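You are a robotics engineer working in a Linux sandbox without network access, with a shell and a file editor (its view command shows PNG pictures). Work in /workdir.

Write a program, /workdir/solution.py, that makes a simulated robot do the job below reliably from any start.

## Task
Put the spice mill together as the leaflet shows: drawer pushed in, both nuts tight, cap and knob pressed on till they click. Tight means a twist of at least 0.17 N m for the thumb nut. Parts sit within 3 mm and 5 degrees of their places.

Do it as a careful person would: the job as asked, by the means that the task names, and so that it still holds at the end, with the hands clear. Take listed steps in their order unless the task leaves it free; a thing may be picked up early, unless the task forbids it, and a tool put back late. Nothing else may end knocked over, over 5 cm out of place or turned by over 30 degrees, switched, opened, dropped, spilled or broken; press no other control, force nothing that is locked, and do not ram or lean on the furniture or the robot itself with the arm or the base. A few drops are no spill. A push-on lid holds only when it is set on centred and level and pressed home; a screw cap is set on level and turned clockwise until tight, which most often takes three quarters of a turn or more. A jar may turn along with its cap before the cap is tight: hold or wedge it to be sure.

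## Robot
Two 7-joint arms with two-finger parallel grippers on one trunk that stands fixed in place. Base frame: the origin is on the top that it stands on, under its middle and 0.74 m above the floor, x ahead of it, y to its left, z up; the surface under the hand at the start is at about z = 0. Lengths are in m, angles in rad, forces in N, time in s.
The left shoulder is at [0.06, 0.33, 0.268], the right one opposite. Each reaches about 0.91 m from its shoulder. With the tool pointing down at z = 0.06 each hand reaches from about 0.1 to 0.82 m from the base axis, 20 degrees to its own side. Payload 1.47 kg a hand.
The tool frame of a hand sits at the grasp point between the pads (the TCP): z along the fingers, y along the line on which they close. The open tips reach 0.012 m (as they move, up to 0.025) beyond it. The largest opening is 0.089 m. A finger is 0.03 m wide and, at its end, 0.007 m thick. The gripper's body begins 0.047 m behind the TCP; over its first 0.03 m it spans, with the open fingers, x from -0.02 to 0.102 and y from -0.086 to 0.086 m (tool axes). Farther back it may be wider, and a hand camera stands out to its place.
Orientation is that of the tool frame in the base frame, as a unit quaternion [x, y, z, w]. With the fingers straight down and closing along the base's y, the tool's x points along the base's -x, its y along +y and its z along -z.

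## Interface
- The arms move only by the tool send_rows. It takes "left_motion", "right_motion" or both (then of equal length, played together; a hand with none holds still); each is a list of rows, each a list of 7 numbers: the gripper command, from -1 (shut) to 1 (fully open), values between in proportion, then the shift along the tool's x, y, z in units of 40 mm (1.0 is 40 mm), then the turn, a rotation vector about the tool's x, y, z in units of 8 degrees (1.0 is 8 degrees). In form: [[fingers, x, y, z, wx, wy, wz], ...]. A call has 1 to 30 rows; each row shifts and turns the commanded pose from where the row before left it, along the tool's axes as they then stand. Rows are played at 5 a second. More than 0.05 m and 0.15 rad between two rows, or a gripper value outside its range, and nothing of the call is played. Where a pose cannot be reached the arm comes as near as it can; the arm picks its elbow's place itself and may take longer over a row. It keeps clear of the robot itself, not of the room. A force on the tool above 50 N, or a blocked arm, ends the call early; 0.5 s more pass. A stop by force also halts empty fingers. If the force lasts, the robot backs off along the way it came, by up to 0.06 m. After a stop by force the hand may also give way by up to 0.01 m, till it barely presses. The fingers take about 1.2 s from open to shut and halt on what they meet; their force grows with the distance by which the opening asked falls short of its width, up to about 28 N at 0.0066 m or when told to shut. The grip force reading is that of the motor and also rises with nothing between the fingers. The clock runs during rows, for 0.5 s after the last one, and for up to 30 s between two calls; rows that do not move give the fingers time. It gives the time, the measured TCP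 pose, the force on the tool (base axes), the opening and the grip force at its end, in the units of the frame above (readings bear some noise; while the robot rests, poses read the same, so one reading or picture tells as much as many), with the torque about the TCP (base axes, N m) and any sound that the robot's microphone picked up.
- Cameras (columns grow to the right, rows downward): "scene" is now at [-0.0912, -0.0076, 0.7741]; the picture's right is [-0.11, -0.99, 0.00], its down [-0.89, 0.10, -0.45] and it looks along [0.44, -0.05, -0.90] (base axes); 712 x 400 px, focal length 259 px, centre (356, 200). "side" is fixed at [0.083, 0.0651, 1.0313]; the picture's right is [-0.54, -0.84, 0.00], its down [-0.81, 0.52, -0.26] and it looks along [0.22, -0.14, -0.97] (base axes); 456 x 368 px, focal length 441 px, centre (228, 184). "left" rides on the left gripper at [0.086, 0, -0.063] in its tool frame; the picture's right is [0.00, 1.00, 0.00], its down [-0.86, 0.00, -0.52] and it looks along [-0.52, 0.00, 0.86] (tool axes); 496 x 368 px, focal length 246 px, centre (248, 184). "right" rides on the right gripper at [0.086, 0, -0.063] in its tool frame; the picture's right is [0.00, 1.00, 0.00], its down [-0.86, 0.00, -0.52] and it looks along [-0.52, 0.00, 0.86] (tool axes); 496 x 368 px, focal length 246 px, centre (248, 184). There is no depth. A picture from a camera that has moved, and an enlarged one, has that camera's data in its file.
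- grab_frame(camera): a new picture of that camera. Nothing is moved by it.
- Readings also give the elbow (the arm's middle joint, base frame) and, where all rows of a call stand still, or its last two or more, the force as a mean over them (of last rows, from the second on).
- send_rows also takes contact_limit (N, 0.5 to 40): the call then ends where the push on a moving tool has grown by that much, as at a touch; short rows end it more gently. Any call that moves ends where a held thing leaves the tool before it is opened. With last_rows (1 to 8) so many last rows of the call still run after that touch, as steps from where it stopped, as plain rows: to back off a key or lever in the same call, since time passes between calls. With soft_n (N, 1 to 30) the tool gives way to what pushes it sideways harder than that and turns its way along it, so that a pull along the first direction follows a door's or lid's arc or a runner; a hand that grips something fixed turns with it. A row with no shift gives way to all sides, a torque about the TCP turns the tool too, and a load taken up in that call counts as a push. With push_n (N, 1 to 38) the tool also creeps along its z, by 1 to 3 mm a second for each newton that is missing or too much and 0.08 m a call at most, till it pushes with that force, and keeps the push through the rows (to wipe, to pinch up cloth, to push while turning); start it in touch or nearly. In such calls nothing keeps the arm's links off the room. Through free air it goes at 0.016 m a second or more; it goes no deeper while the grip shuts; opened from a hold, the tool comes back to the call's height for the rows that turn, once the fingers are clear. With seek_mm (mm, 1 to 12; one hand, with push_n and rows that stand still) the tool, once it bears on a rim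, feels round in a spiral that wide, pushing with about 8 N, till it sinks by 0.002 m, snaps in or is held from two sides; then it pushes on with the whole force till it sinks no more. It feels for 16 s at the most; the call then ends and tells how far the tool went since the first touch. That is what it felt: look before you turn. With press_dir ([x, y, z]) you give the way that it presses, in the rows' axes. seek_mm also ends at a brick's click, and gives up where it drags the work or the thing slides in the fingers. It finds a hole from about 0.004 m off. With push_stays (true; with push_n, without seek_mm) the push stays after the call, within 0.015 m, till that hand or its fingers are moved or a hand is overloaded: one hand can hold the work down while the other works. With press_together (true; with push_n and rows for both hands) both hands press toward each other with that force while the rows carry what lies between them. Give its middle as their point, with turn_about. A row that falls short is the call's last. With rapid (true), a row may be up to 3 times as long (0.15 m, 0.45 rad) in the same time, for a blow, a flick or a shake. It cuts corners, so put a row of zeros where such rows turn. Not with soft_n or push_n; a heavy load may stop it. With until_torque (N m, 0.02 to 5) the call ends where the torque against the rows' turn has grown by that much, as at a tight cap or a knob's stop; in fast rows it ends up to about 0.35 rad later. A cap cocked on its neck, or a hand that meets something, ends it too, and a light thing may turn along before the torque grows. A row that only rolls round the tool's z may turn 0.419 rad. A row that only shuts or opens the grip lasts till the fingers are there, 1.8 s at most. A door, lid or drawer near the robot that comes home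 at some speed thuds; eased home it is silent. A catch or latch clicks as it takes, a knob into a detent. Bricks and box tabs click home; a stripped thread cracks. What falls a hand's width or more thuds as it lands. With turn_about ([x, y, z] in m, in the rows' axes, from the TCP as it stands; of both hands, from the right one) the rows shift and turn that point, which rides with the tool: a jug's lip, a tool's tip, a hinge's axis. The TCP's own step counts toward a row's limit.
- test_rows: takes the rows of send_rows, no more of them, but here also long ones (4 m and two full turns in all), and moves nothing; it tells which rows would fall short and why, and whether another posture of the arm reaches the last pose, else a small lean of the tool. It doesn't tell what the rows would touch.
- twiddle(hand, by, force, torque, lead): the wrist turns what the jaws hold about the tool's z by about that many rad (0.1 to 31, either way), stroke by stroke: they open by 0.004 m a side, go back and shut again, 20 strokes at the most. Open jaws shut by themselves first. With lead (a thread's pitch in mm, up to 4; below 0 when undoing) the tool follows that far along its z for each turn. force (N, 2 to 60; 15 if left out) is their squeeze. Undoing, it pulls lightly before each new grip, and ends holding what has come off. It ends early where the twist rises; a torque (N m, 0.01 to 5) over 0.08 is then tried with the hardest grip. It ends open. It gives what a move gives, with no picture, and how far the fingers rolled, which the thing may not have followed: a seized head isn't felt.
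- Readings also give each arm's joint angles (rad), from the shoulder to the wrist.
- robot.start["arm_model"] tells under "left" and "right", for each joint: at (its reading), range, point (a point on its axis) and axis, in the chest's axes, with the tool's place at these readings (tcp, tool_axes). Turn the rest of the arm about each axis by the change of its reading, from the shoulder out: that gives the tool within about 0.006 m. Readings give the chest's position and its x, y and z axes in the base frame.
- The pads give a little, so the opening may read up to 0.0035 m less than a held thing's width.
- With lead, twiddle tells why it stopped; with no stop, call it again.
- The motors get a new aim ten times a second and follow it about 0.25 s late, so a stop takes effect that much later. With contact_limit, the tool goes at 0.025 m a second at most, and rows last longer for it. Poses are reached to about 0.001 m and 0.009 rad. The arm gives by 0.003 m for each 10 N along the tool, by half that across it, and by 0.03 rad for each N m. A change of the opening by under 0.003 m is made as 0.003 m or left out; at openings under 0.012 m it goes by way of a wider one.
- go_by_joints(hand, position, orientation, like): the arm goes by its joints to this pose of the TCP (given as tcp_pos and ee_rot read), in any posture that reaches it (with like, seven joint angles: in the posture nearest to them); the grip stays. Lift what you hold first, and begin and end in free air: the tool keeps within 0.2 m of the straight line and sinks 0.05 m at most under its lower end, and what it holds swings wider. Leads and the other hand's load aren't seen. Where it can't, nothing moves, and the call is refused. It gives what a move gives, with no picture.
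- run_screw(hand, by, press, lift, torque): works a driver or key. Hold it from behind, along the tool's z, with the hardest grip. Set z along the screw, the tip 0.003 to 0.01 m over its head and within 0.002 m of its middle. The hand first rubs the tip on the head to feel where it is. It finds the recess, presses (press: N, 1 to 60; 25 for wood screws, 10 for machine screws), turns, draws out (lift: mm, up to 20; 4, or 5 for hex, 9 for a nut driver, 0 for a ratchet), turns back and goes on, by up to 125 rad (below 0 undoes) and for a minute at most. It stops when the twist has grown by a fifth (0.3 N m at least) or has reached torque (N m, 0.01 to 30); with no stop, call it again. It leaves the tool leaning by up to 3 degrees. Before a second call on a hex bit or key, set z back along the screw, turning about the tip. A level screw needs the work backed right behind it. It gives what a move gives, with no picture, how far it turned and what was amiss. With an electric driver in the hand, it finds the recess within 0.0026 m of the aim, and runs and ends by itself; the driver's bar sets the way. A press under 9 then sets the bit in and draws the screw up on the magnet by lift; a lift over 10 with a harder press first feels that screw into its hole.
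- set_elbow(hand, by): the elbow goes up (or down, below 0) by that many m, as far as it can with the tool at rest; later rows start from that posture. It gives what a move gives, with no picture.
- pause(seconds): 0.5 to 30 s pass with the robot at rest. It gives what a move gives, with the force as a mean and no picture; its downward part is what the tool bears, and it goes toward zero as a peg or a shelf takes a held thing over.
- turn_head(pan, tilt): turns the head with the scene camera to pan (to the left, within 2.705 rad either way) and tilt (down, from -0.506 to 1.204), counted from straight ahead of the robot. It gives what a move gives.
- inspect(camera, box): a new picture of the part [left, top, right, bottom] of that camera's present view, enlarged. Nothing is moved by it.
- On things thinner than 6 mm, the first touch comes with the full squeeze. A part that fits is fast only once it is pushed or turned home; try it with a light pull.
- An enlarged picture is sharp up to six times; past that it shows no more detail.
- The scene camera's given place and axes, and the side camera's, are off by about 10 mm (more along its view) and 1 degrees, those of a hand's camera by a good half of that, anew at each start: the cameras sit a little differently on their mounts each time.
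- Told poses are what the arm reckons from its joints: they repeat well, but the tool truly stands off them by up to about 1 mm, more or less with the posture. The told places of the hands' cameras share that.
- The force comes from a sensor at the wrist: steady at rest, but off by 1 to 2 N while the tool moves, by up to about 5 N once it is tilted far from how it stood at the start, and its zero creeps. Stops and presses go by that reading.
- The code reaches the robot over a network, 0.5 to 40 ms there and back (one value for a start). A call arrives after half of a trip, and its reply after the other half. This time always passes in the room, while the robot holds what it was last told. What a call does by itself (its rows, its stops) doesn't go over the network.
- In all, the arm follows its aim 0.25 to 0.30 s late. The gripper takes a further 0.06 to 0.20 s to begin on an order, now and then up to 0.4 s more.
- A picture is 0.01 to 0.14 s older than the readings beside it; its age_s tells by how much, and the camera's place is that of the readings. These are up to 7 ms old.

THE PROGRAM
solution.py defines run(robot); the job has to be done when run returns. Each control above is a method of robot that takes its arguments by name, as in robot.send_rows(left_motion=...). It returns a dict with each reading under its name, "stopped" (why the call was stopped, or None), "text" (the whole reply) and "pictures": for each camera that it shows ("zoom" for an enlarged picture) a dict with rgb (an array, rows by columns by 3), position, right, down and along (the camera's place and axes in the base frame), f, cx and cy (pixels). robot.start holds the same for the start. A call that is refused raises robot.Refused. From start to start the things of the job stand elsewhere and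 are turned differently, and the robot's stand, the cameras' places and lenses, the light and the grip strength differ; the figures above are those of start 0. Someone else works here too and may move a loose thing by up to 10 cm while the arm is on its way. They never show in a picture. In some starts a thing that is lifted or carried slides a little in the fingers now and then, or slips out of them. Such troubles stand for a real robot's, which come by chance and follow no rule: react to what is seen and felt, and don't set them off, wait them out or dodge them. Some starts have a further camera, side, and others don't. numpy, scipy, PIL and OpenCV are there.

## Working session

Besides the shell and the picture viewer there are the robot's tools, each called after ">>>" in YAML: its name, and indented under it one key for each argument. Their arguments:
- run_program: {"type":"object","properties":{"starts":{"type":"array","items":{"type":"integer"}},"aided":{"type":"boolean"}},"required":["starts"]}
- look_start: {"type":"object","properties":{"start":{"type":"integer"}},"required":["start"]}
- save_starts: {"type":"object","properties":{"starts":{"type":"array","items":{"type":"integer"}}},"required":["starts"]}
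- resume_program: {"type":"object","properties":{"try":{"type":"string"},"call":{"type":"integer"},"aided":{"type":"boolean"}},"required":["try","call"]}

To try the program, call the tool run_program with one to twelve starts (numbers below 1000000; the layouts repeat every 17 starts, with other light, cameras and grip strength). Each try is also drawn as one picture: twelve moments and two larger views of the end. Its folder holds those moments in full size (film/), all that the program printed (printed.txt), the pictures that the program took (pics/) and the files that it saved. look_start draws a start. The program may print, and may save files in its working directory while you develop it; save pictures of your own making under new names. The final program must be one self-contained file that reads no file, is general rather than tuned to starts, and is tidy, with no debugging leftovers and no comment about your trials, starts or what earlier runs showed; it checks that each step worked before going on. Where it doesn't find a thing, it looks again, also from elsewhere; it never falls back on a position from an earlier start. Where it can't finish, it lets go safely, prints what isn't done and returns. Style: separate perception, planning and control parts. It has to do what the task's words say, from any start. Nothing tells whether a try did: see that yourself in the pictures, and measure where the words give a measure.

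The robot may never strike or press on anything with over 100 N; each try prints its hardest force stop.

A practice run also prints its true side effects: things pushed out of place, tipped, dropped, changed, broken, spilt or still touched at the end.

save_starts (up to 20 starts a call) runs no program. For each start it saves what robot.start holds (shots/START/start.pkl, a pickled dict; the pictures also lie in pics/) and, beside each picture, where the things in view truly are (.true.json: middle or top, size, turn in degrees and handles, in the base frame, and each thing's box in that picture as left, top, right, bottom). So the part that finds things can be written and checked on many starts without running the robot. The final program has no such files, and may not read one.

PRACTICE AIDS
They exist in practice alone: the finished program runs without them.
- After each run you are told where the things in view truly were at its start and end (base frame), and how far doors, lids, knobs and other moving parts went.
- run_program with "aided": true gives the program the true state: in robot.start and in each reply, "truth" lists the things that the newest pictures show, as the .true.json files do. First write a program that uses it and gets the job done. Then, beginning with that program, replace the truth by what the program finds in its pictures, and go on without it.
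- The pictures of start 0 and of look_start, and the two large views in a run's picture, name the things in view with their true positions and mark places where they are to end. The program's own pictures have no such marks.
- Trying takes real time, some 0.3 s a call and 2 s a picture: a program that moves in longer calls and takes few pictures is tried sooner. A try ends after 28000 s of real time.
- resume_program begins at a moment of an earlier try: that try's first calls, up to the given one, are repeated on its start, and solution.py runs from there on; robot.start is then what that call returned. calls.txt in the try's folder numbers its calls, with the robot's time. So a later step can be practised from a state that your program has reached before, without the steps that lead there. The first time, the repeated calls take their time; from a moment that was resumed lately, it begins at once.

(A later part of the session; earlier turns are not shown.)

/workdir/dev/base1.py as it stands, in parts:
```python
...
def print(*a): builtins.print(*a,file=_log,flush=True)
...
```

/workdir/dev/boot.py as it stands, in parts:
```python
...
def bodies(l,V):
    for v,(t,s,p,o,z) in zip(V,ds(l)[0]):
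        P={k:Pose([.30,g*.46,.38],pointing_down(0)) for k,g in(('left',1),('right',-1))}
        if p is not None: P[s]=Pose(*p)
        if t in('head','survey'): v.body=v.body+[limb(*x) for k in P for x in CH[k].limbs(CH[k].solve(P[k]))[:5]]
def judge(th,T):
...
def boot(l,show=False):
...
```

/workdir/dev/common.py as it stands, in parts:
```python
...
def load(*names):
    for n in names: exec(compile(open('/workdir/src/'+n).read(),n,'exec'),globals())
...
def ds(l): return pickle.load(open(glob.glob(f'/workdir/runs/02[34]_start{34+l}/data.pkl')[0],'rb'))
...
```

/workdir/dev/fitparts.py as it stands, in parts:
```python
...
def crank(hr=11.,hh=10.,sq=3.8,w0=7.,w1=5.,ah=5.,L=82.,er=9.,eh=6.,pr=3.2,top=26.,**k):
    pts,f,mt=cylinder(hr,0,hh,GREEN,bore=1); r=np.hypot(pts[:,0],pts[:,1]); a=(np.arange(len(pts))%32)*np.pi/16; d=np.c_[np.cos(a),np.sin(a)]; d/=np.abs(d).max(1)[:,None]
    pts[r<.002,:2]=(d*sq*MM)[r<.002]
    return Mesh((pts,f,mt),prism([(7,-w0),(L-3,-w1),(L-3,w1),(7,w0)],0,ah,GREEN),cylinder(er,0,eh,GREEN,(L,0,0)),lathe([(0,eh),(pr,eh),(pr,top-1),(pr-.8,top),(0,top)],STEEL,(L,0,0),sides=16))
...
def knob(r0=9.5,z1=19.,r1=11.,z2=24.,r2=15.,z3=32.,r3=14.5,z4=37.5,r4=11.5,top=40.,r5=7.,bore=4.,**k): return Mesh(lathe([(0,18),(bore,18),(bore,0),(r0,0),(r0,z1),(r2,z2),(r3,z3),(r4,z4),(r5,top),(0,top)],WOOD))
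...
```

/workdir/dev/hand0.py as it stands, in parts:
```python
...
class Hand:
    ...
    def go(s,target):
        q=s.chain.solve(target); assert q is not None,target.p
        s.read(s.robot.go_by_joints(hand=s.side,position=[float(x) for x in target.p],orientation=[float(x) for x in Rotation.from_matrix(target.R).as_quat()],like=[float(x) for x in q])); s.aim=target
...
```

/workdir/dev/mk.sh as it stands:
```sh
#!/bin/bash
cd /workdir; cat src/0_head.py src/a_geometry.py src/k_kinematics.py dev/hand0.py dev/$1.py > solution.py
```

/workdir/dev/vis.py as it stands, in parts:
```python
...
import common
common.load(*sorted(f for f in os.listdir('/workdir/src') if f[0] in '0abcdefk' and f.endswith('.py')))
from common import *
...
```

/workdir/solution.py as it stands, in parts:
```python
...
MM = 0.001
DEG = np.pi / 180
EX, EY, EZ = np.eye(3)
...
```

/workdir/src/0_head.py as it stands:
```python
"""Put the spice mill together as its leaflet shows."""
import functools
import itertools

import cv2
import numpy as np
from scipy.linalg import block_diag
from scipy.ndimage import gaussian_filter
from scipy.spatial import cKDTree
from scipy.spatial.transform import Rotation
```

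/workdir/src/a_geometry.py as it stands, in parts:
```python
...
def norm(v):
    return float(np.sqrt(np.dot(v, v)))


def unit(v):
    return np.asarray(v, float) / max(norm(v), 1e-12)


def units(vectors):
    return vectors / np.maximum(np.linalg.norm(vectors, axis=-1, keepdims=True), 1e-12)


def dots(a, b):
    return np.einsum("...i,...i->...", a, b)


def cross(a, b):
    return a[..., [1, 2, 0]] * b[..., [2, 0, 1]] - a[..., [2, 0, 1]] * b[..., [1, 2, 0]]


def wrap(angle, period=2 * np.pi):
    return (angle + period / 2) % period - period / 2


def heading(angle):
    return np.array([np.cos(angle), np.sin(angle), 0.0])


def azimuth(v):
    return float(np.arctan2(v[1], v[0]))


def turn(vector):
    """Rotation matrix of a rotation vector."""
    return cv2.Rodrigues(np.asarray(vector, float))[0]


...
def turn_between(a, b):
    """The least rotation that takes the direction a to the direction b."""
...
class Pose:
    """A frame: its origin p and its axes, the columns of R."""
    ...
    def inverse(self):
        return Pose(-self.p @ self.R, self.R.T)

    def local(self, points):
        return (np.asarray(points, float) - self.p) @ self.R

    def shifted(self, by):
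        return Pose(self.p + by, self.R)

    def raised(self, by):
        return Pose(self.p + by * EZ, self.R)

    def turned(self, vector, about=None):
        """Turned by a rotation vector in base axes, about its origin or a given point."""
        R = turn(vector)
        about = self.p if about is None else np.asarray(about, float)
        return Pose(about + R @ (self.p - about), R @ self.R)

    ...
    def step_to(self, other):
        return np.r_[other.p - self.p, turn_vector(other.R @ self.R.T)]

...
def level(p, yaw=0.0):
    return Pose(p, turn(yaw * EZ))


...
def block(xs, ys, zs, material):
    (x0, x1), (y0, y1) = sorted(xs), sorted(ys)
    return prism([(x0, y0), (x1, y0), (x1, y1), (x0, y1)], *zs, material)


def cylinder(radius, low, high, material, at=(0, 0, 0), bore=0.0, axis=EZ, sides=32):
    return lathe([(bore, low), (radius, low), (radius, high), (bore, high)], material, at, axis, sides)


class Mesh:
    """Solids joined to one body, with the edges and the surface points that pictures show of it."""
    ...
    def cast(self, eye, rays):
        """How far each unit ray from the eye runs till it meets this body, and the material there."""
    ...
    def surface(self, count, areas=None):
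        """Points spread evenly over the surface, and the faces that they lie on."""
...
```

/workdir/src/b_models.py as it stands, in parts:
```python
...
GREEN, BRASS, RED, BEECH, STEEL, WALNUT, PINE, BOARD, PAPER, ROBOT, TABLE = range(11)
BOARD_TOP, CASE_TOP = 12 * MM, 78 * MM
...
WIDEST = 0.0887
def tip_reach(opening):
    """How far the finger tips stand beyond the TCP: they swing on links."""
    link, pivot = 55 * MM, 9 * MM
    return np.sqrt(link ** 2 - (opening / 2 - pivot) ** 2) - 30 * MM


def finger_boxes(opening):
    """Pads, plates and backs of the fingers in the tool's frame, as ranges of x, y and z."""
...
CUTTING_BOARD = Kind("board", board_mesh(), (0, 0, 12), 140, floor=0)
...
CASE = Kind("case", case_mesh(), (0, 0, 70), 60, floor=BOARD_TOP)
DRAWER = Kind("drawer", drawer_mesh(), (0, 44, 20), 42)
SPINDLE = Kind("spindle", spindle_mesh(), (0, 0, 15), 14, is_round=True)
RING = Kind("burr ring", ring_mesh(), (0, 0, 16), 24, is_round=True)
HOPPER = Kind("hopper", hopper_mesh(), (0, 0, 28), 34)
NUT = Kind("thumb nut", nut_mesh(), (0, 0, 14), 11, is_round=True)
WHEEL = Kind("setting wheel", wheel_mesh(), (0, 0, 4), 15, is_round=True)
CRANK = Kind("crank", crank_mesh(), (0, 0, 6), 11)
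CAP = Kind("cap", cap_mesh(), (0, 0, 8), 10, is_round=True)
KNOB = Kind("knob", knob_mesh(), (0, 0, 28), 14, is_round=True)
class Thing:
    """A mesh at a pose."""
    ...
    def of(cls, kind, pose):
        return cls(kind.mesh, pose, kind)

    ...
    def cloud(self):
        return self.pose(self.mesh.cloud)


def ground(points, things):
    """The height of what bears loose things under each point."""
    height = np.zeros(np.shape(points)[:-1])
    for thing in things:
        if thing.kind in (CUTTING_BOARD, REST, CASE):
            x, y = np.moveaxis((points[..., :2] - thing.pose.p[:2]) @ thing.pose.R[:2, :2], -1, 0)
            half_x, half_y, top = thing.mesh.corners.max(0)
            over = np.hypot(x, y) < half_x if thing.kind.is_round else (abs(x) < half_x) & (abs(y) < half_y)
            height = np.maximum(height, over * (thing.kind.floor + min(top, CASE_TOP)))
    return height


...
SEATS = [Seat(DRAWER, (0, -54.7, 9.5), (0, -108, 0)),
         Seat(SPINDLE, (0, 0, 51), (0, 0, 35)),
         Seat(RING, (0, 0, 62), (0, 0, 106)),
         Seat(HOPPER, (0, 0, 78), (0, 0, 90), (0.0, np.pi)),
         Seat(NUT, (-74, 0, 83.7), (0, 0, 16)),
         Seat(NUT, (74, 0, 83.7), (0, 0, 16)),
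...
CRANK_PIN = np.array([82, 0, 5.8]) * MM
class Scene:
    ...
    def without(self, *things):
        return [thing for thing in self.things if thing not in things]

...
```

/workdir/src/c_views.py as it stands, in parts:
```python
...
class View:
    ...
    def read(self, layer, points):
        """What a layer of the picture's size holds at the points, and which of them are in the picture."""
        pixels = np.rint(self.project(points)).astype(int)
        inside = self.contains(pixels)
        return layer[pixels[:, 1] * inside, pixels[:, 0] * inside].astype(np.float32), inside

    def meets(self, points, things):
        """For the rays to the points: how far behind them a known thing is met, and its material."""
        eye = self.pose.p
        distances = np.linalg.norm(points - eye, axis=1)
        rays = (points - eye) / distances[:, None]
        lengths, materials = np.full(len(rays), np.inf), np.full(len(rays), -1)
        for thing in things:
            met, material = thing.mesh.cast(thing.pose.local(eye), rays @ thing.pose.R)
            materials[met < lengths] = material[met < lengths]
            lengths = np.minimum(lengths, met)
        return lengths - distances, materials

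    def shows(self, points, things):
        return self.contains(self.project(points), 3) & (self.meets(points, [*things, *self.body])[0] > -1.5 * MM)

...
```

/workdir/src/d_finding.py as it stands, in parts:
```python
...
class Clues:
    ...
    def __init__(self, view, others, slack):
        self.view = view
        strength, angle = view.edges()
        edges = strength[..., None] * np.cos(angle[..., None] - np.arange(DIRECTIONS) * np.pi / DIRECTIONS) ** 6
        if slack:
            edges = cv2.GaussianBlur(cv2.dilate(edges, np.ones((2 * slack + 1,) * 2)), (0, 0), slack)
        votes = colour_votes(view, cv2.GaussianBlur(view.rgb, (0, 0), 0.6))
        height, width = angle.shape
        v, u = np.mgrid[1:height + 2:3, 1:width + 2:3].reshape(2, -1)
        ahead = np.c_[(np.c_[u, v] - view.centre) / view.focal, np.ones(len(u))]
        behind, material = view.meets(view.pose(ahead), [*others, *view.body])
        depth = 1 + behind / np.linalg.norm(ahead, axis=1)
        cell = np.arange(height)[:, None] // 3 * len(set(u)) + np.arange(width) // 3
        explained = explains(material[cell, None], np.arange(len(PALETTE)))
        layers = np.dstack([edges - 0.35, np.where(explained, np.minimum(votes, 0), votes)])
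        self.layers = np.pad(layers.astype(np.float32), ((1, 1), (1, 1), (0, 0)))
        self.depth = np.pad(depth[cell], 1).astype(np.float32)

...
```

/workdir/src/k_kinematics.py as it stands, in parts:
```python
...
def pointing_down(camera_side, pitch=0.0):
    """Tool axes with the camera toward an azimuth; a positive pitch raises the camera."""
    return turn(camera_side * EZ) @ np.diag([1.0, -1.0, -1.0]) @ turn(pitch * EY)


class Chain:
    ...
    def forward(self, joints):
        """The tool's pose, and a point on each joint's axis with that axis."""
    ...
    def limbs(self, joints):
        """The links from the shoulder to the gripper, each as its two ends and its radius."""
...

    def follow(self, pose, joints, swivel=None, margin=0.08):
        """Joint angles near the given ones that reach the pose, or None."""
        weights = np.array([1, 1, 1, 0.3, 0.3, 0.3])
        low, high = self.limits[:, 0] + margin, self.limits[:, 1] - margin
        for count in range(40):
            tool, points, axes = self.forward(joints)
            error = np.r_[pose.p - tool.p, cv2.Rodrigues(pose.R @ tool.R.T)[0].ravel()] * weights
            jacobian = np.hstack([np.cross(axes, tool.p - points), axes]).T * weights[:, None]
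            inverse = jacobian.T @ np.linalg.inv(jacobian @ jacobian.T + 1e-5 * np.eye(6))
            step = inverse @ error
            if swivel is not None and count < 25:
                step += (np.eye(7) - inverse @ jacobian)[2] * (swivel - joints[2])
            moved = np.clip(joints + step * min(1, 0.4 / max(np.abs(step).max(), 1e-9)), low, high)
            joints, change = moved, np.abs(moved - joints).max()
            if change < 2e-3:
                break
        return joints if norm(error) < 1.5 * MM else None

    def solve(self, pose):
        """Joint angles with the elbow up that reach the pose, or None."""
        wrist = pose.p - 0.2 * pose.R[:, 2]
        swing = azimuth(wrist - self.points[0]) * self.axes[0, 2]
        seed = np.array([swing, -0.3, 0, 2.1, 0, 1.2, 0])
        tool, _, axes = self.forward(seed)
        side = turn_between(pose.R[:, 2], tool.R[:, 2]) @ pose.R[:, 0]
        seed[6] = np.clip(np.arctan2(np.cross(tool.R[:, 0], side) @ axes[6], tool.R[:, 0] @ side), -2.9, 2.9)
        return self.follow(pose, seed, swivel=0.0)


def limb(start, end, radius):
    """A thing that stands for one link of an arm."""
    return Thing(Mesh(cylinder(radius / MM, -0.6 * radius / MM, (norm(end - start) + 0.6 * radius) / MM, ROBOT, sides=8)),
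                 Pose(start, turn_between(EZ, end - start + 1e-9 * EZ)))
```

```bash
cd /workdir; python3 - <<'E'
p='src/k_kinematics.py'; s=open(p).read()
a=s.index('    def solve(self, pose):')
s=s[:a]+'''    def solve(self, pose):
        """Joint angles with the elbow up and the wrist least twisted that reach the pose, or None."""
        wrist = pose.p - 0.15 * pose.R[:, 2] - self.points[0]
        if norm(wrist) > 0.77:
            return None
        found = []
        for twist, bend in ((0, 1.2), (1.4, 1.4), (-1.4, 1.4), (0, -0.6))[:1 if pose.R[2, 2] < -0.85 else 4]:
            seed = np.array([azimuth(wrist) * self.axes[0, 2], -0.2, 0, 2.1, twist, bend, 0])
            tool, _, axes = self.forward(seed)
            side = turn_between(pose.R[:, 2], tool.R[:, 2]) @ pose.R[:, 0]
            seed[6] = np.clip(np.arctan2(cross(tool.R[:, 0], side) @ axes[6], tool.R[:, 0] @ side), -2.8, 2.8)
            found.append(self.follow(pose, seed, swivel=0.0))
        return min((q for q in found if q is not None), key=lambda q: abs(q[2]) + abs(q[4]), default=None)

    def body(self, joints):
        """Things that stand for the arm's links."""
        return [Thing(Mesh(cylinder(radius / MM, -0.6 * radius / MM, (norm(end - start) + 0.6 * radius) / MM, ROBOT, sides=8)),
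                      Pose(start, turn_between(EZ, end - start + 1e-9 * EZ))) for start, end, radius in self.limbs(joints)]
'''
s=s.replace("margin=0.08","margin=0.14").replace("np.hstack([np.cross(axes,","np.hstack([cross(axes,")
open(p,'w').write(s)
E
cat > src/l_room.py <<'E'
# ======================================================================================
# Planning: room for the hand and the arm
# ======================================================================================
class Boxes:
    """A hand as boxes in the tool's frame: six for the fingers, then its body, and last what it holds."""

    def __init__(self, opening, load=None):
        half, tip = opening / 2 / MM, tip_reach(opening) / MM
        body = [((-16, 16), (s * half, s * (half + 24)), (-47, tip - 40)) for s in (-1, 1)]
        body += [((-20, 20), (-50 - 0.82 * half, 50 + 0.82 * half), (-110, -47)), ((-37, 37), (-50, 50), (-170, -70)),
                 ((20, 102), (-28, 28), (-100, -47)), ((-55, -20), (-35, 35), (-125, -85))]
        if load is not None:
            body.append(np.c_[load.cloud.min(0), load.cloud.max(0)] / MM)
        self.ranges = np.sort(np.array(finger_boxes(opening) + body, float)) * MM
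        self.middles, self.halves = self.ranges.mean(2), np.ptp(self.ranges, axis=2) / 2
        self.corners = self.middles[:, None] + CUBE * self.halves[:, None]
        self.needs = np.where(np.arange(len(self.ranges)) < 6, 1 * MM, 3 * MM)

    def gap(self, tool, points, enough=20 * MM):
        """How far the points are from the boxes, beyond what these need."""
        points = tool.local(points)
        low, high = self.ranges[:, :, 0].min(0) - enough, self.ranges[:, :, 1].max(0) + enough
        points = points[((points > low) & (points < high)).all(1)].T
        gaps = functools.reduce(np.maximum, (abs(points[k] - self.middles[:, k, None]) - self.halves[:, k, None]
                                             for k in range(3)))
        return min(enough, (gaps.min(1, initial=1) - self.needs).min())

    def body(self, tool):
        """A thing that stands for the gripper's body."""
        return Thing(Mesh(*(block(*box / MM, ROBOT) for box in self.ranges[6:12])), tool)


@functools.lru_cache(256)
def empty_hand(opening):
    return Boxes(opening)


class Room:
    """The things that a hand must keep clear of."""

    def __init__(self, things):
        self.boards = [thing for thing in things if thing.kind is CUTTING_BOARD]
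        self.points = np.vstack([thing.cloud for thing in things if thing.kind is not CUTTING_BOARD])
        self.tree = cKDTree(self.points)

    def for_hand(self, tool, boxes):
        """The room that the hand has to spare; below zero it collides. The tips may go close to the ground."""
        corners = tool(boxes.corners)
        heights = (corners[..., 2] - ground(corners, self.boards)).min(1)
        if heights[:6].min() < 0.6 * MM or heights[6:].min() < 4 * MM:
            return -1.0
        return min(heights[6:].min() - 4 * MM, boxes.gap(tool, self.points))

    def for_arm(self, chain, joints):
        """The room that the links from the elbow on have to spare."""
        balls = np.vstack([np.linspace(np.r_[start, radius], np.r_[end, radius], 6)
                           for start, end, radius in chain.limbs(joints)[3:]])
        gaps = np.minimum(self.tree.query(balls[:, :3], distance_upper_bound=0.1)[0], balls[:, 2] - BOARD_TOP)
        return (gaps - balls[:, 3]).min() - 5 * MM


def swept_gap(sweep, points):
    """The least gap between the points and a sweep, which is a list of tool poses with their boxes."""
    return min((boxes.gap(tool, points) for tool, boxes in sweep), default=np.inf)
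E
cat > src/m_grasps.py <<'E'
# ======================================================================================
# Planning: where parts can be held
# ======================================================================================
class Handle:
    """An upright patch on which the pads may bear, in mm. The fingers close across it at each of its yaws."""

    def __init__(self, width, zs, xs=(0, 0), at=(0, 0, 0), yaws=range(0, 360, 15), cost=0.0):
        self.width, self.at, self.yaws, self.cost = width * MM, np.array(at) * MM, np.array(yaws) * DEG, cost
        self.patch = np.array([(x, 0, z) for x in np.linspace(*xs, 5) for z in np.linspace(*zs, 25)]) * MM

    def holds(self):
        """Tool poses, before the yaw, in which the pads cover enough of the patch; each with its cost."""
        middle = self.patch.mean(0)
        for R in (pointing_down(0, pitch * DEG) for pitch in range(-180, 180, 15)):
            x, _, z = ((self.patch - middle) @ R).T
            for tips in np.arange(z.max() + 7 * MM, z.min() + 4.9 * MM, -max(1.5 * MM, np.ptp(z) / 10)):
                for aside in np.array([0, 5, -5, 9, -9]) * MM:
                    held = (abs(x - aside) < 13.5 * MM) & (z < tips - 1.4 * MM) & (z > tips - 37 * MM)
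                    extent = np.hypot(np.ptp(x[held]), np.ptp(z[held])) if held.any() else 0
                    if extent > 4 * MM:
                        cost = (max(0, 1 - extent / (14 * MM)) + abs(aside) / (40 * MM)
                                + np.hypot(x[held].mean(), z[held].mean()) / (60 * MM))
                        yield Pose(middle + R @ [aside, 0, tips - tip_reach(self.width)], R), self.cost + cost


HANDLES = {
    DRAWER: [Handle(80, (14, 33), xs=(4, 26), yaws=(90,)), Handle(80, (14, 33), xs=(-26, -4), yaws=(270,))],
    SPINDLE: [Handle(10, (50, 86))],
    RING: [Handle(55, (16.5, 24.5)), Handle(40.7, (0.5, 15), cost=0.5)],
    HOPPER: [Handle(22.6, (40, 51.5)), Handle(67.6, (0.5, 15), cost=1)],
    NUT: [Handle(23.4, (10.5, 21)), Handle(15.7, (0.5, 10), cost=0.7)],
    WHEEL: [Handle(32.8, (0.5, 7.8))],
    CRANK: [Handle(22, (0.5, 11.5)), Handle(8, (8, 24), at=(82, 0, 0), cost=2)],
    CAP: [Handle(20, (0.5, 15.5))],
    KNOB: [Handle(29.7, (25.5, 34)), Handle(19.8, (1, 19))],
}


class Grasp:
    """The tool's pose in a part's frame. Grasps of one family differ only by a spin that does not show."""

    def __init__(self, pose, width, family=None):
        self.pose, self.width, self.family = pose, width, family


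@functools.lru_cache(2)
def grasp_table(kind):
    """All grasps of a kind, as arrays of places, turns, widths, costs and families."""
    rows = []
    for handle in HANDLES[kind]:
        spins = [level(handle.at, yaw) for yaw in handle.yaws]
        for pose, cost in handle.holds():
            first = len(rows)
            rows += [(spin(pose.p), spin.R @ pose.R, handle.width, cost, first + k * (not kind.is_round))
                     for k, spin in enumerate(spins)]
    return [np.array(column) for column in zip(*rows)]


def safe_tilt(kind):
    """How far a part may lean as it is let go, and still rock onto its foot."""
    foot = kind.mesh.points[kind.mesh.points[:, 2] < 0.1 * MM]
    return min(0.5 * np.arctan2(np.ptp(foot[:, :2], axis=0).min() / 2, kind.mesh.middle[2]), 20 * DEG)
E
cat > src/n_planner.py <<'E'
# ======================================================================================
# Planning: what a hand is to do
# ======================================================================================
SIDES = {"left": 1, "right": -1}
LENS, SIGHT = np.array([86, 0, -63]) * MM, turn(-27 * DEG * EY) @ EZ
DRAWER_SHORT = np.array([0, -40, 1]) * MM
KNOB_STACK = 48 * MM


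def looking_at(point, distance, camera_side, pitch):
    R = pointing_down(camera_side, pitch)
    return Pose(point - R @ (LENS + distance * SIGHT), R)


def parked(side):
    return Pose((0.27, 0.5 * SIDES[side], 0.38), pointing_down(0))


def cheapest(options, plan, patience=120, budget=2500):
    """The plan that costs least in all. An option is a cost and the arguments for the planning function."""
    best, least, last = None, np.inf, budget
    for count, (cost, *arguments) in enumerate(sorted(options, key=lambda option: option[0])):
        if cost >= least or count >= last:
            break
        found = plan(*arguments)
        if found and cost + found.cost < least:
            last = last if best else count + patience
            best, least = found, cost + found.cost
    if best:
        best.cost = least
    return best


class Stance:
    """How an arm brings its tool to a pose: from the last of the offsets of its way, where it has these joints."""

    def __init__(self, side, tool, way, joints, opening=WIDEST, cost=0.0):
        self.side, self.tool, self.way, self.joints = side, tool, way, joints
        self.opening, self.cost = opening, cost

    @property
    def poses(self):
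        return [self.tool] + [self.tool.shifted(offset) for offset in self.way]

    @property
    def start(self):
        return self.poses[-1]


class Transfer:
    """A grasp, the stance in which it is taken, and the stance in which the part is let go."""

    def __init__(self, grasp, take, leave):
        self.grasp, self.take, self.leave, self.cost = grasp, take, leave, take.cost + leave.cost


class Planner:
    def __init__(self, chains, scene):
        self.chains, self.scene = chains, scene
        self.rest_joints = {side: chain.solve(parked(side)) for side, chain in chains.items()}
        resting = {side: chain.body(self.rest_joints[side]) + [empty_hand(WIDEST).body(parked(side))]
                   for side, chain in chains.items()}
        self.arms = {side: resting[other] + [Thing(Mesh(cylinder(72, -80, 75, ROBOT)), Pose(chains[side].points[0]))]
                     for side, other in itertools.permutations(SIDES)}
        self.barred = []

    def rooms(self, things):
        return {side: Room(things + self.arms[side]) for side in SIDES}

    def strain(self, side, p, R):
        """How awkward tool poses are for an arm."""
        out = p[..., :2] - self.chains[side].points[0, :2]
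        reach = np.linalg.norm(out, axis=-1)
        return 4 * (reach - 0.42) ** 2 + 0.1 * (1 - dots(out, R[..., :2, 0]) / reach) + 2.2 * (1 + R[..., 2, 2])

    def reach(self, side, tool, way, room):
        """The stance for a tool pose and its way, if the arm can take it."""
        if any(side == other and norm(tool.step_to(pose) * np.repeat([1, 0.06], 3)) < 0.025 for other, pose in self.barred):
            return None
        chain = self.chains[side]
        joints, cost = chain.solve(tool), 0.0
        for offset in [0 * EZ, *way]:
            joints = joints if joints is None else chain.follow(tool.shifted(offset), joints)
            if joints is None or room.for_arm(chain, joints) < 0:
                return None
            cost = max(cost, 0.15 * abs(joints[4]) + 3 * max(0, 0.4 - abs(joints[5])) + max(0, joints[3] - 2.75) * 3)
        return Stance(side, tool, way, joints, cost=cost)

    def stance(self, side, tool, way, width, room, gripped=(), spares=(16 * MM, 8 * MM)):
        """The stance in which the fingers open and shut on something of a width, if there is room for it."""
        shut = room.for_hand(tool, empty_hand(width))
        if shut < 0:
            return None
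        gaps = {}
        for opening in (min(width + spare, WIDEST) for spare in spares):
            gap, boxes = shut, empty_hand(opening)
            for pose in (tool.shifted(offset) for offset in [0 * EZ, *way]):
                if gap >= 0:
                    gap = min([gap, room.for_hand(pose, boxes)] + [boxes.gap(pose, thing.cloud) for thing in gripped])
            gaps[opening] = gap
            if gap > 3 * MM:
                break
        opening = max(gaps, key=gaps.get)
        stance = self.reach(side, tool, way, room) if gaps[opening] >= 0 else None
        if stance:
            stance.opening = opening
            stance.cost += 1.5 * max(0, 1 - gaps[opening] / (7 * MM)) ** 2
        return stance

    def transfer(self, thing, leaving):
        """The best way to take a thing such that leaving(side, grasp) finds a stance to let it go in."""
        places, turns, widths, costs, families = grasp_table(thing.kind)
        p, R = thing.pose(places), thing.pose.R @ turns
        low = p[:, 2] + R[:, 2, 2] * tip_reach(widths) - abs(R[:, 2, 0]) * 15.6 * MM - abs(R[:, 2, 1]) * widths / 2
        likely = np.flatnonzero((R[:, 2, 2] < -0.38) & (abs(R[:, 2, 1]) < 0.5) & (low > thing.cloud[:, 2].min() - BOARD_TOP))
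        rooms, leaves = self.rooms(self.scene.without(thing)), {}

        def plan(side, k):
            grasp = Grasp(Pose(places[k], turns[k]), widths[k], (side, families[k]))
            if leaves.get(grasp.family, True) is None:
                return None
            if empty_hand(grasp.width + 3 * MM).gap(grasp.pose, thing.mesh.cloud) < 0:
                leaves[grasp.family] = None
                return None
            tool = thing.pose * grasp.pose
            up = unit(EZ - tool.R[2, 1] * tool.R[:, 1])
            take = self.stance(side, tool, [up * 0.015, up * 0.04, up * 0.075], grasp.width, rooms[side], [thing])
            if take and grasp.family not in leaves:
                leaves[grasp.family] = leaving(side, grasp)
            return take and leaves[grasp.family] and Transfer(grasp, take, leaves[grasp.family])

        costs = costs[likely] + (R[likely, 2, 1] / 0.25) ** 2
        return cheapest([(cost, side, k) for side in SIDES for cost, k in
                         zip(costs + self.strain(side, p[likely], R[likely]), likely)], plan, 400, 20000)

    def seating(self, seat, side, grasp, room):
        """The stance in which a held part is let go at its seat."""
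        case = self.scene.case.pose
        place, way = seat.place, seat.way
        if seat.kind is DRAWER:
            place, way = place + DRAWER_SHORT, way - DRAWER_SHORT
        if seat.kind is NUT and (grasp.pose.R[2, 2] > -0.999 or norm(grasp.pose.p[:2]) > 3 * MM):
            return None
        way = [case.R @ way * share for share in (0.25, 0.5, 1)] + [case.R @ way + 0.04 * EZ]

        def plan(tool):
            stance = self.stance(side, tool, way, grasp.width, room, spares=(12 * MM, 8 * MM))
            if stance and seat.kind is NUT:
                stance.cost += 1 - 0.15 * self.free_roll(side, tool, stance.joints, stance.opening, room, 1)
            return stance

        tools = [case * level(place, yaw) * grasp.pose for yaw in seat.yaws]
        return cheapest([(self.strain(side, tool.p, tool.R), tool) for tool in tools if tool.R[2, 2] < 0.1], plan)

    def free_roll(self, side, tool, joints, opening, room, sense):
        """How far the upright tool can roll about its own axis."""
        most = 2.75 - sense * joints[6]
        for angle in np.arange(0.2, most, 0.2):
            if room.for_hand(tool.turned(sense * angle * tool.R[:, 2]), empty_hand(opening)) < 0:
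                return angle - 0.2
        return max(most, 0)

    def seat_rooms(self):
        """The rooms at the mill, once whatever lies loose in the way is cleared."""
        return self.rooms(self.scene.fixed + self.scene.mill)

    def mounting(self, thing, seat):
        rooms = self.seat_rooms()
        return self.transfer(thing, lambda side, grasp: self.seating(seat, side, grasp, rooms[side]))

    def sweep(self, kind, grasp, stance):
        """What the hand and its load pass through in a stance."""
        boxes = Boxes(stance.opening, Thing.of(kind, grasp.pose.inverse()))
        return [(pose, boxes) for pose in stance.poses]

    def in_the_way(self, sweep, things):
        return [thing for thing in things if thing.kind is not CUTTING_BOARD and swept_gap(sweep, thing.cloud) < 3 * MM]

    def free_spots(self, thing, sweep):
        """Level places where a thing can lie clear of all else and of a sweep, each with its cost."""
        others, radius = self.scene.without(thing), np.linalg.norm((thing.mesh.points - thing.mesh.middle)[:, :2], axis=1).max()
        radius = max(radius, np.ptp(thing.mesh.points[:, 2]) / 2)
        spots = np.array([(x, y, 0) for x in np.arange(0.13, 0.55, 0.015) for y in np.arange(-0.45, 0.45, 0.015)])
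        heights = ground(spots[:, None] + [heading(a) * (radius + 8 * MM) for a in np.arange(8) * np.pi / 4], others)
        spots[:, 2] = heights[:, 0]
        points = Room(others).points
        gaps = cKDTree(points[points[:, 2] < 0.13, :2]).query(spots[:, :2])[0] - radius
        costs = (2 * np.maximum(0, 1 - gaps / 0.06) ** 2 + np.linalg.norm(spots - thing.middle, axis=1)
                 + 0.5 * (spots[:, 2] < BOARD_TOP))
        shape = np.array([heading(a) * r * (radius + 0.012) + z * EZ for a in np.arange(8) * np.pi / 4
                          for r in (0.5, 1) for z in np.linspace(0.005, 2 * radius, 3)])
        found = []
        for k in np.argsort(costs):
            if (np.ptp(heights[k]) == 0 and gaps[k] > 0.012 and all(norm(spots[k] - spot) > 0.028 for _, spot in found)
                    and swept_gap(sweep, spots[k] + shape) > 0):
                found.append((costs[k], spots[k]))
                if len(found) == 24:
                    break
        return found

    def setting_down(self, kind, side, grasp, upright, spots, room):
        """The stance in which a held part is set down on one of the spots, upright or else on its side."""
        def askew(pitch):
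            tilt = Pose(R=pointing_down(0, pitch) @ grasp.pose.R.T).tilt
            return tilt / safe_tilt(kind) if upright else abs(tilt - (97 if kind is SPINDLE else 90) * DEG) / (12 * DEG)

        options = []
        for pitch in np.arange(-30, 61, 5) * DEG:
            part = Thing.of(kind, Pose(R=pointing_down(0, pitch)) * grasp.pose.inverse())
            tool = Pose(-np.r_[part.middle[:2], part.cloud[:, 2].min()], pointing_down(0, pitch))
            if askew(pitch) <= 1 and tool(empty_hand(grasp.width).corners)[..., 2].min() > 0.6 * MM:
                tools = [(cost, level(spot, yaw) * tool) for cost, spot in spots for yaw in np.arange(12) * 30 * DEG]
                options += [(cost + askew(pitch) ** 2 + self.strain(side, pose.p, pose.R), pose) for cost, pose in tools]
        way = [0.015 * EZ, 0.04 * EZ, 0.075 * EZ]
        return cheapest(options, lambda tool: self.stance(side, tool, way, grasp.width, room), 10, 150)

    def shifting(self, thing, upright, sweep):
        """A transfer that leaves the thing on a free spot."""
        spots, rooms = self.free_spots(thing, sweep), self.rooms(self.scene.without(thing))
        return self.transfer(thing, lambda side, grasp: self.setting_down(thing.kind, side, grasp, upright, spots, rooms[side]))

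    def pushing(self):
        """The stance in which shut fingers have pushed the drawer home by its knob."""
        case, rooms = self.scene.case.pose, self.rooms(self.scene.without(self.scene.first(DRAWER)))
        tips = case(SEATS[0].place + np.array([0, -30.3 - 15.6, 7]) * MM)
        back = case.R @ (DRAWER_SHORT * EY - 0.01 * EY)
        tools = [Pose(tips + tip_reach(0) * EZ, pointing_down(case.yaw + turned)) for turned in (np.pi / 2, -np.pi / 2)]
        return cheapest([(self.strain(side, tool.p, tool.R), side, tool) for side in SIDES for tool in tools],
                        lambda side, tool: self.stance(side, tool, [back, back + 0.08 * EZ], 0, rooms[side], spares=[0]))

    def gripping(self, point, width, yaws, gripped, spares=(16 * MM, 8 * MM)):
        """The stance of an upright tool whose tips shut about a point, with the camera toward one of the yaws."""
        rooms = self.rooms(self.scene.without(*gripped))
        tools = [Pose(point + tip_reach(width) * EZ, pointing_down(yaw)) for yaw in yaws]
        return cheapest([(self.strain(side, tool.p, tool.R), side, tool) for side in SIDES for tool in tools],
                        lambda side, tool: self.stance(side, tool, [0.02 * EZ, 0.06 * EZ], width, rooms[side], (), spares))

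    def pinching(self, crank, knob):
        """The stance of a level tool with one finger under the crank's end and the other over the knob."""
        rooms, options = self.rooms(self.scene.without(crank, knob)), []
        for side, angle, sense in itertools.product(SIDES, np.arange(-90, 91, 15) * DEG, (1, -1)):
            y, z = sense * crank.pose.R[:, 2], -crank.pose.R @ heading(angle)
            middle = crank.pose([CRANK_PIN[0], 0, KNOB_STACK / 2]) - z * (tip_reach(KNOB_STACK) - 13 * MM)
            options.append((0.3 * angle ** 2, side, Pose(middle, np.c_[cross(y, z), y, z])))

        def plan(side, tool):
            way = [-tool.R[:, 2] * 0.025, -tool.R[:, 2] * 0.055, -tool.R[:, 2] * 0.055 + 0.09 * EZ]
            return self.stance(side, tool, way, KNOB_STACK, rooms[side], [crank, knob], [18 * MM])

        return cheapest(options, plan)

    def drawer_can_go_in(self, case):
        """Whether, with the case at a pose, a hand has room to put the drawer in and to pinch the knob on."""
        trial = copy.copy(self)
        trial.scene = copy.copy(self.scene)
        trial.scene.mill, trial.scene.loose, trial.barred = [Thing.of(CASE, case)], [], []
        rooms = trial.seat_rooms()
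        grasps = [Grasp(Pose((0, 0.014, 0.013 + tip_reach(0.08)), pointing_down(s * np.pi / 2)), 0.08) for s in (1, -1)]
        stances = [(grasp, trial.seating(SEATS[0], side, grasp, rooms[side])) for side in SIDES for grasp in grasps]
        return (any(stance and not self.in_the_way(self.sweep(DRAWER, grasp, stance), self.scene.fixed)
                    for grasp, stance in stances)
                and trial.pinching(*(Thing.of(seat.kind, case * Pose(seat.place)) for seat in (SEATS[-3], SEATS[-1]))))

    def turning_case(self):
        """The stance in which the case is gripped to turn its front to the robot, and the sweep of that turn."""
        case, rooms = self.scene.case, self.rooms(self.scene.fixed)
        inward = unit((self.scene.first(CUTTING_BOARD).pose.p - case.pose.p) * EX)

        def plan(side, grasp, shift, angle):
            moved = case.pose.shifted(shift)
            path = [case.pose] + [moved.turned(angle * share * EZ) for share in np.linspace(0, 1, 19)]
            tools = [pose * grasp.pose for pose in path]
            boxes = Boxes(grasp.width, Thing.of(CASE, grasp.pose.inverse()))
            sweep = [(tool, boxes) for tool in tools]
            if self.in_the_way(sweep, self.scene.fixed):
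                return None
            stance = self.reach(side, tools[0], [0.02 * EZ, 0.07 * EZ], rooms[side])
            joints = stance and stance.joints
            for tool in tools:
                joints = joints if joints is None else self.chains[side].follow(tool, joints, swivel=0.0, margin=0.25)
            if joints is None or not self.drawer_can_go_in(path[-1]):
                return None
            stance.opening, stance.grasp, stance.sweep = grasp.width + 9 * MM, grasp, sweep
            return stance

        grasps = [Grasp(Pose((0, edge * 0.037, 0.067 + tip_reach(0.043)), pointing_down(camera)), 0.043)
                  for edge in (1, -1) for camera in (0, np.pi)]
        facing = wrap(-np.pi / 2 - case.pose.yaw)
        shifts = [inward * x + EY * y for x in (0, 0.015, 0.03, 0.045) for y in (0, 0.02, -0.02)]
        return cheapest([(10 * norm(shift) + 0.1 * abs(angle + off) + abs(off), side, grasp, shift, angle + off)
                         for side in SIDES for grasp in grasps for shift in shifts for off in (0, 0.5, -0.5)
                         for angle in (facing, facing - np.sign(facing) * 2 * np.pi) if abs(angle) < 4], plan, 8)

    def viewpoint(self, thing, earlier, sides=SIDES, load=None):
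        """A stance from which a hand's camera sees a thing well, and from elsewhere than the earlier eyes."""
        others, rooms = self.scene.without(thing), self.rooms(self.scene.things)
        boxes, middle = Boxes(WIDEST, load), thing.middle
        points = thing.pose(thing.mesh.surface(30)[0])
        options = []
        for side, yaw, pitch, far in itertools.product(sides, np.arange(16) * np.pi / 8, (-12, 5, 22), (0, 0.07)):
            tool = looking_at(middle, max(0.19, 2.8 * thing.mesh.radius) + far, yaw, pitch * DEG)
            alike = max((unit(tool(LENS) - middle) @ unit(eye - middle) for eye in earlier), default=0)
            options.append((self.strain(side, tool.p, tool.R) + 5 * far + 0.01 * pitch + 0.12 + 3 * max(alike, 0) ** 4, side, tool))

        def plan(side, tool):
            stance = self.reach(side, tool, [], rooms[side]) if rooms[side].for_hand(tool, boxes) > 15 * MM else None
            if stance:
                stance.cost += 4 * (met_behind(tool(LENS), points, others)[0] < -2 * MM).mean()
            return stance

        return cheapest(options, plan, 30)

    def route(self, side, joints, boxes, stance):
        """How far to rise here and over the stance for the joints to go straight between; the joints there."""
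        chain, room = self.chains[side], Room(self.scene.things + self.arms[side])
        rises = (0, 0.04, 0.08, 0.14, 0.2)
        here, there = ({rise: chain.follow(chain.forward(q)[0].raised(rise), q, margin=0.03) for rise in rises}
                       for q in (joints, stance.joints))

        def is_free(a, b):
            steps = int(max(np.abs(b - a)[:4].max() / 0.03, np.abs(b - a).max() / 0.12)) + 2
            for share in np.linspace(0, 1, steps)[1:-1]:
                q = a + (b - a) * share
                needed = min(15 * MM, 3 * MM * min(share, 1 - share) * steps)
                if room.for_hand(chain.forward(q)[0], boxes) < needed or room.for_arm(chain, q) < 0:
                    return False
            return True

        for up, down in sorted(itertools.product(rises, rises), key=sum):
            if here[up] is not None and there[down] is not None and is_free(here[up], there[down]):
                return up, down, there[down]
        return None
E
python3 - <<'E'
p='/workdir/src/c_views.py'; s=open(p).read()
a=s.index('    def meets(self, points, things):'); b=s.index('    def shows(self, points, things):')
s=s[:a]+'''    def meets(self, points, things):
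        return met_behind(self.pose.p, points, [*things, *self.body])

'''+s[b:]
s=s.replace("(self.meets(points, [*things, *self.body])[0]","(self.meets(points, things)[0]")
open(p,'w').write(s)
p='/workdir/src/d_finding.py'; s=open(p).read()
s=s.replace("[*others, *view.body]","others"); open(p,'w').write(s)
p='/workdir/src/b_models.py'; s=open(p).read()
s=s.replace('''def ground(''','''def met_behind(eye, points, things):
    """For the rays from the eye to the points: how far behind them a thing is met, and its material."""
    rays = units(points - eye)
    lengths, materials = np.full(len(rays), np.inf), np.full(len(rays), -1)
    for thing in things:
        met, material = thing.mesh.cast(thing.pose.local(eye), rays @ thing.pose.R)
        materials[met < lengths] = material[met < lengths]
        lengths = np.minimum(lengths, met)
    return lengths - np.linalg.norm(points - eye, axis=1), materials


def ground(''')
open(p,'w').write(s)
p='/workdir/src/0_head.py'; s=open(p).read()
s=s.replace("import functools","import copy\nimport functools"); open(p,'w').write(s)
p='/workdir/dev/vis.py'; s=open(p).read()
s=s.replace("'0abcdefk'","'0abcdefklmn'"); open(p,'w').write(s)
p='/workdir/dev/boot.py'; s=open(p).read()
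s=s.replace("[limb(*x) for k in P for x in CH[k].limbs(CH[k].solve(P[k]))[:5]]","[x for k in P for x in CH[k].body(CH[k].solve(P[k]))[:5]]"); open(p,'w').write(s)
E
cd dev; python3 - <<'E'
from vis import *
for t in ds(5)[1]: print(t)
E
```

```text
{'name': 'spice mill case', 'centre': [0.409, 0.046, 0.058], 'size': [0.18, 0.12, 0.091], 'yaw': -107.0, 'tilt': 0, 'foot_top_z': [0.012, 0.103]}
{'name': 'mill drawer', 'centre': [0.242, -0.299, 0.032], 'size': [0.094, 0.126, 0.042], 'yaw': -129.0, 'tilt': 9, 'foot_top_z': [-0.001, 0.064], 'handles': [[0.196, -0.263, 0.037]]}
{'name': 'cone spindle', 'centre': [0.437, 0.283, 0.039], 'size': [0.034, 0.034, 0.109], 'yaw': -78.0, 'tilt': 77, 'foot_top_z': [0.007, 0.071]}
{'name': 'burr ring', 'centre': [0.451, 0.32, 0.025], 'size': [0.056, 0.056, 0.025], 'yaw': -53.0, 'tilt': 0, 'foot_top_z': [0.012, 0.037]}
{'name': 'mill hopper', 'centre': [0.224, 0.112, 0.038], 'size': [0.173, 0.074, 0.052], 'yaw': -171.0, 'tilt': 0, 'foot_top_z': [0.012, 0.064]}
{'name': 'setting wheel', 'centre': [0.432, -0.129, 0.016], 'size': [0.034, 0.034, 0.008], 'yaw': 95.0, 'tilt': 0, 'foot_top_z': [0.012, 0.02]}
{'name': 'mill crank', 'centre': [0.367, -0.275, 0.025], 'size': [0.102, 0.022, 0.026], 'yaw': -84.0, 'tilt': 0, 'foot_top_z': [0.012, 0.038]}
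{'name': 'thumb nut', 'centre': [0.348, 0.18, 0.023], 'size': [0.024, 0.024, 0.022], 'yaw': -86.0, 'tilt': 0, 'foot_top_z': [0.012, 0.034]}
{'name': 'thumb nut', 'centre': [0.21, 0.014, 0.023], 'size': [0.024, 0.024, 0.022], 'yaw': 109.0, 'tilt': 0, 'foot_top_z': [0.012, 0.034]}
{'name': 'spindle cap', 'centre': [0.459, -0.225, 0.02], 'size': [0.02, 0.02, 0.016], 'yaw': -137.0, 'tilt': 0, 'foot_top_z': [0.012, 0.028]}
{'name': 'crank knob', 'centre': [0.271, 0.024, 0.032], 'size': [0.03, 0.03, 0.04], 'yaw': -50.0, 'tilt': 0, 'foot_top_z': [0.012, 0.052]}
{'name': 'spice mill leaflet', 'centre': [0.61, 0.002, 0.133], 'size': [0.42, 0.193, 0.265], 'yaw': -90.0, 'tilt': 0, 'foot_top_z': [0.0, 0.265]}
{'name': 'spice mill board', 'centre': [0.33, 0.04, 0.011], 'size': [0.66, 0.28, 0.022], 'yaw': -91.0, 'tilt': 0, 'foot_top_z': [0.0, 0.022]}
```

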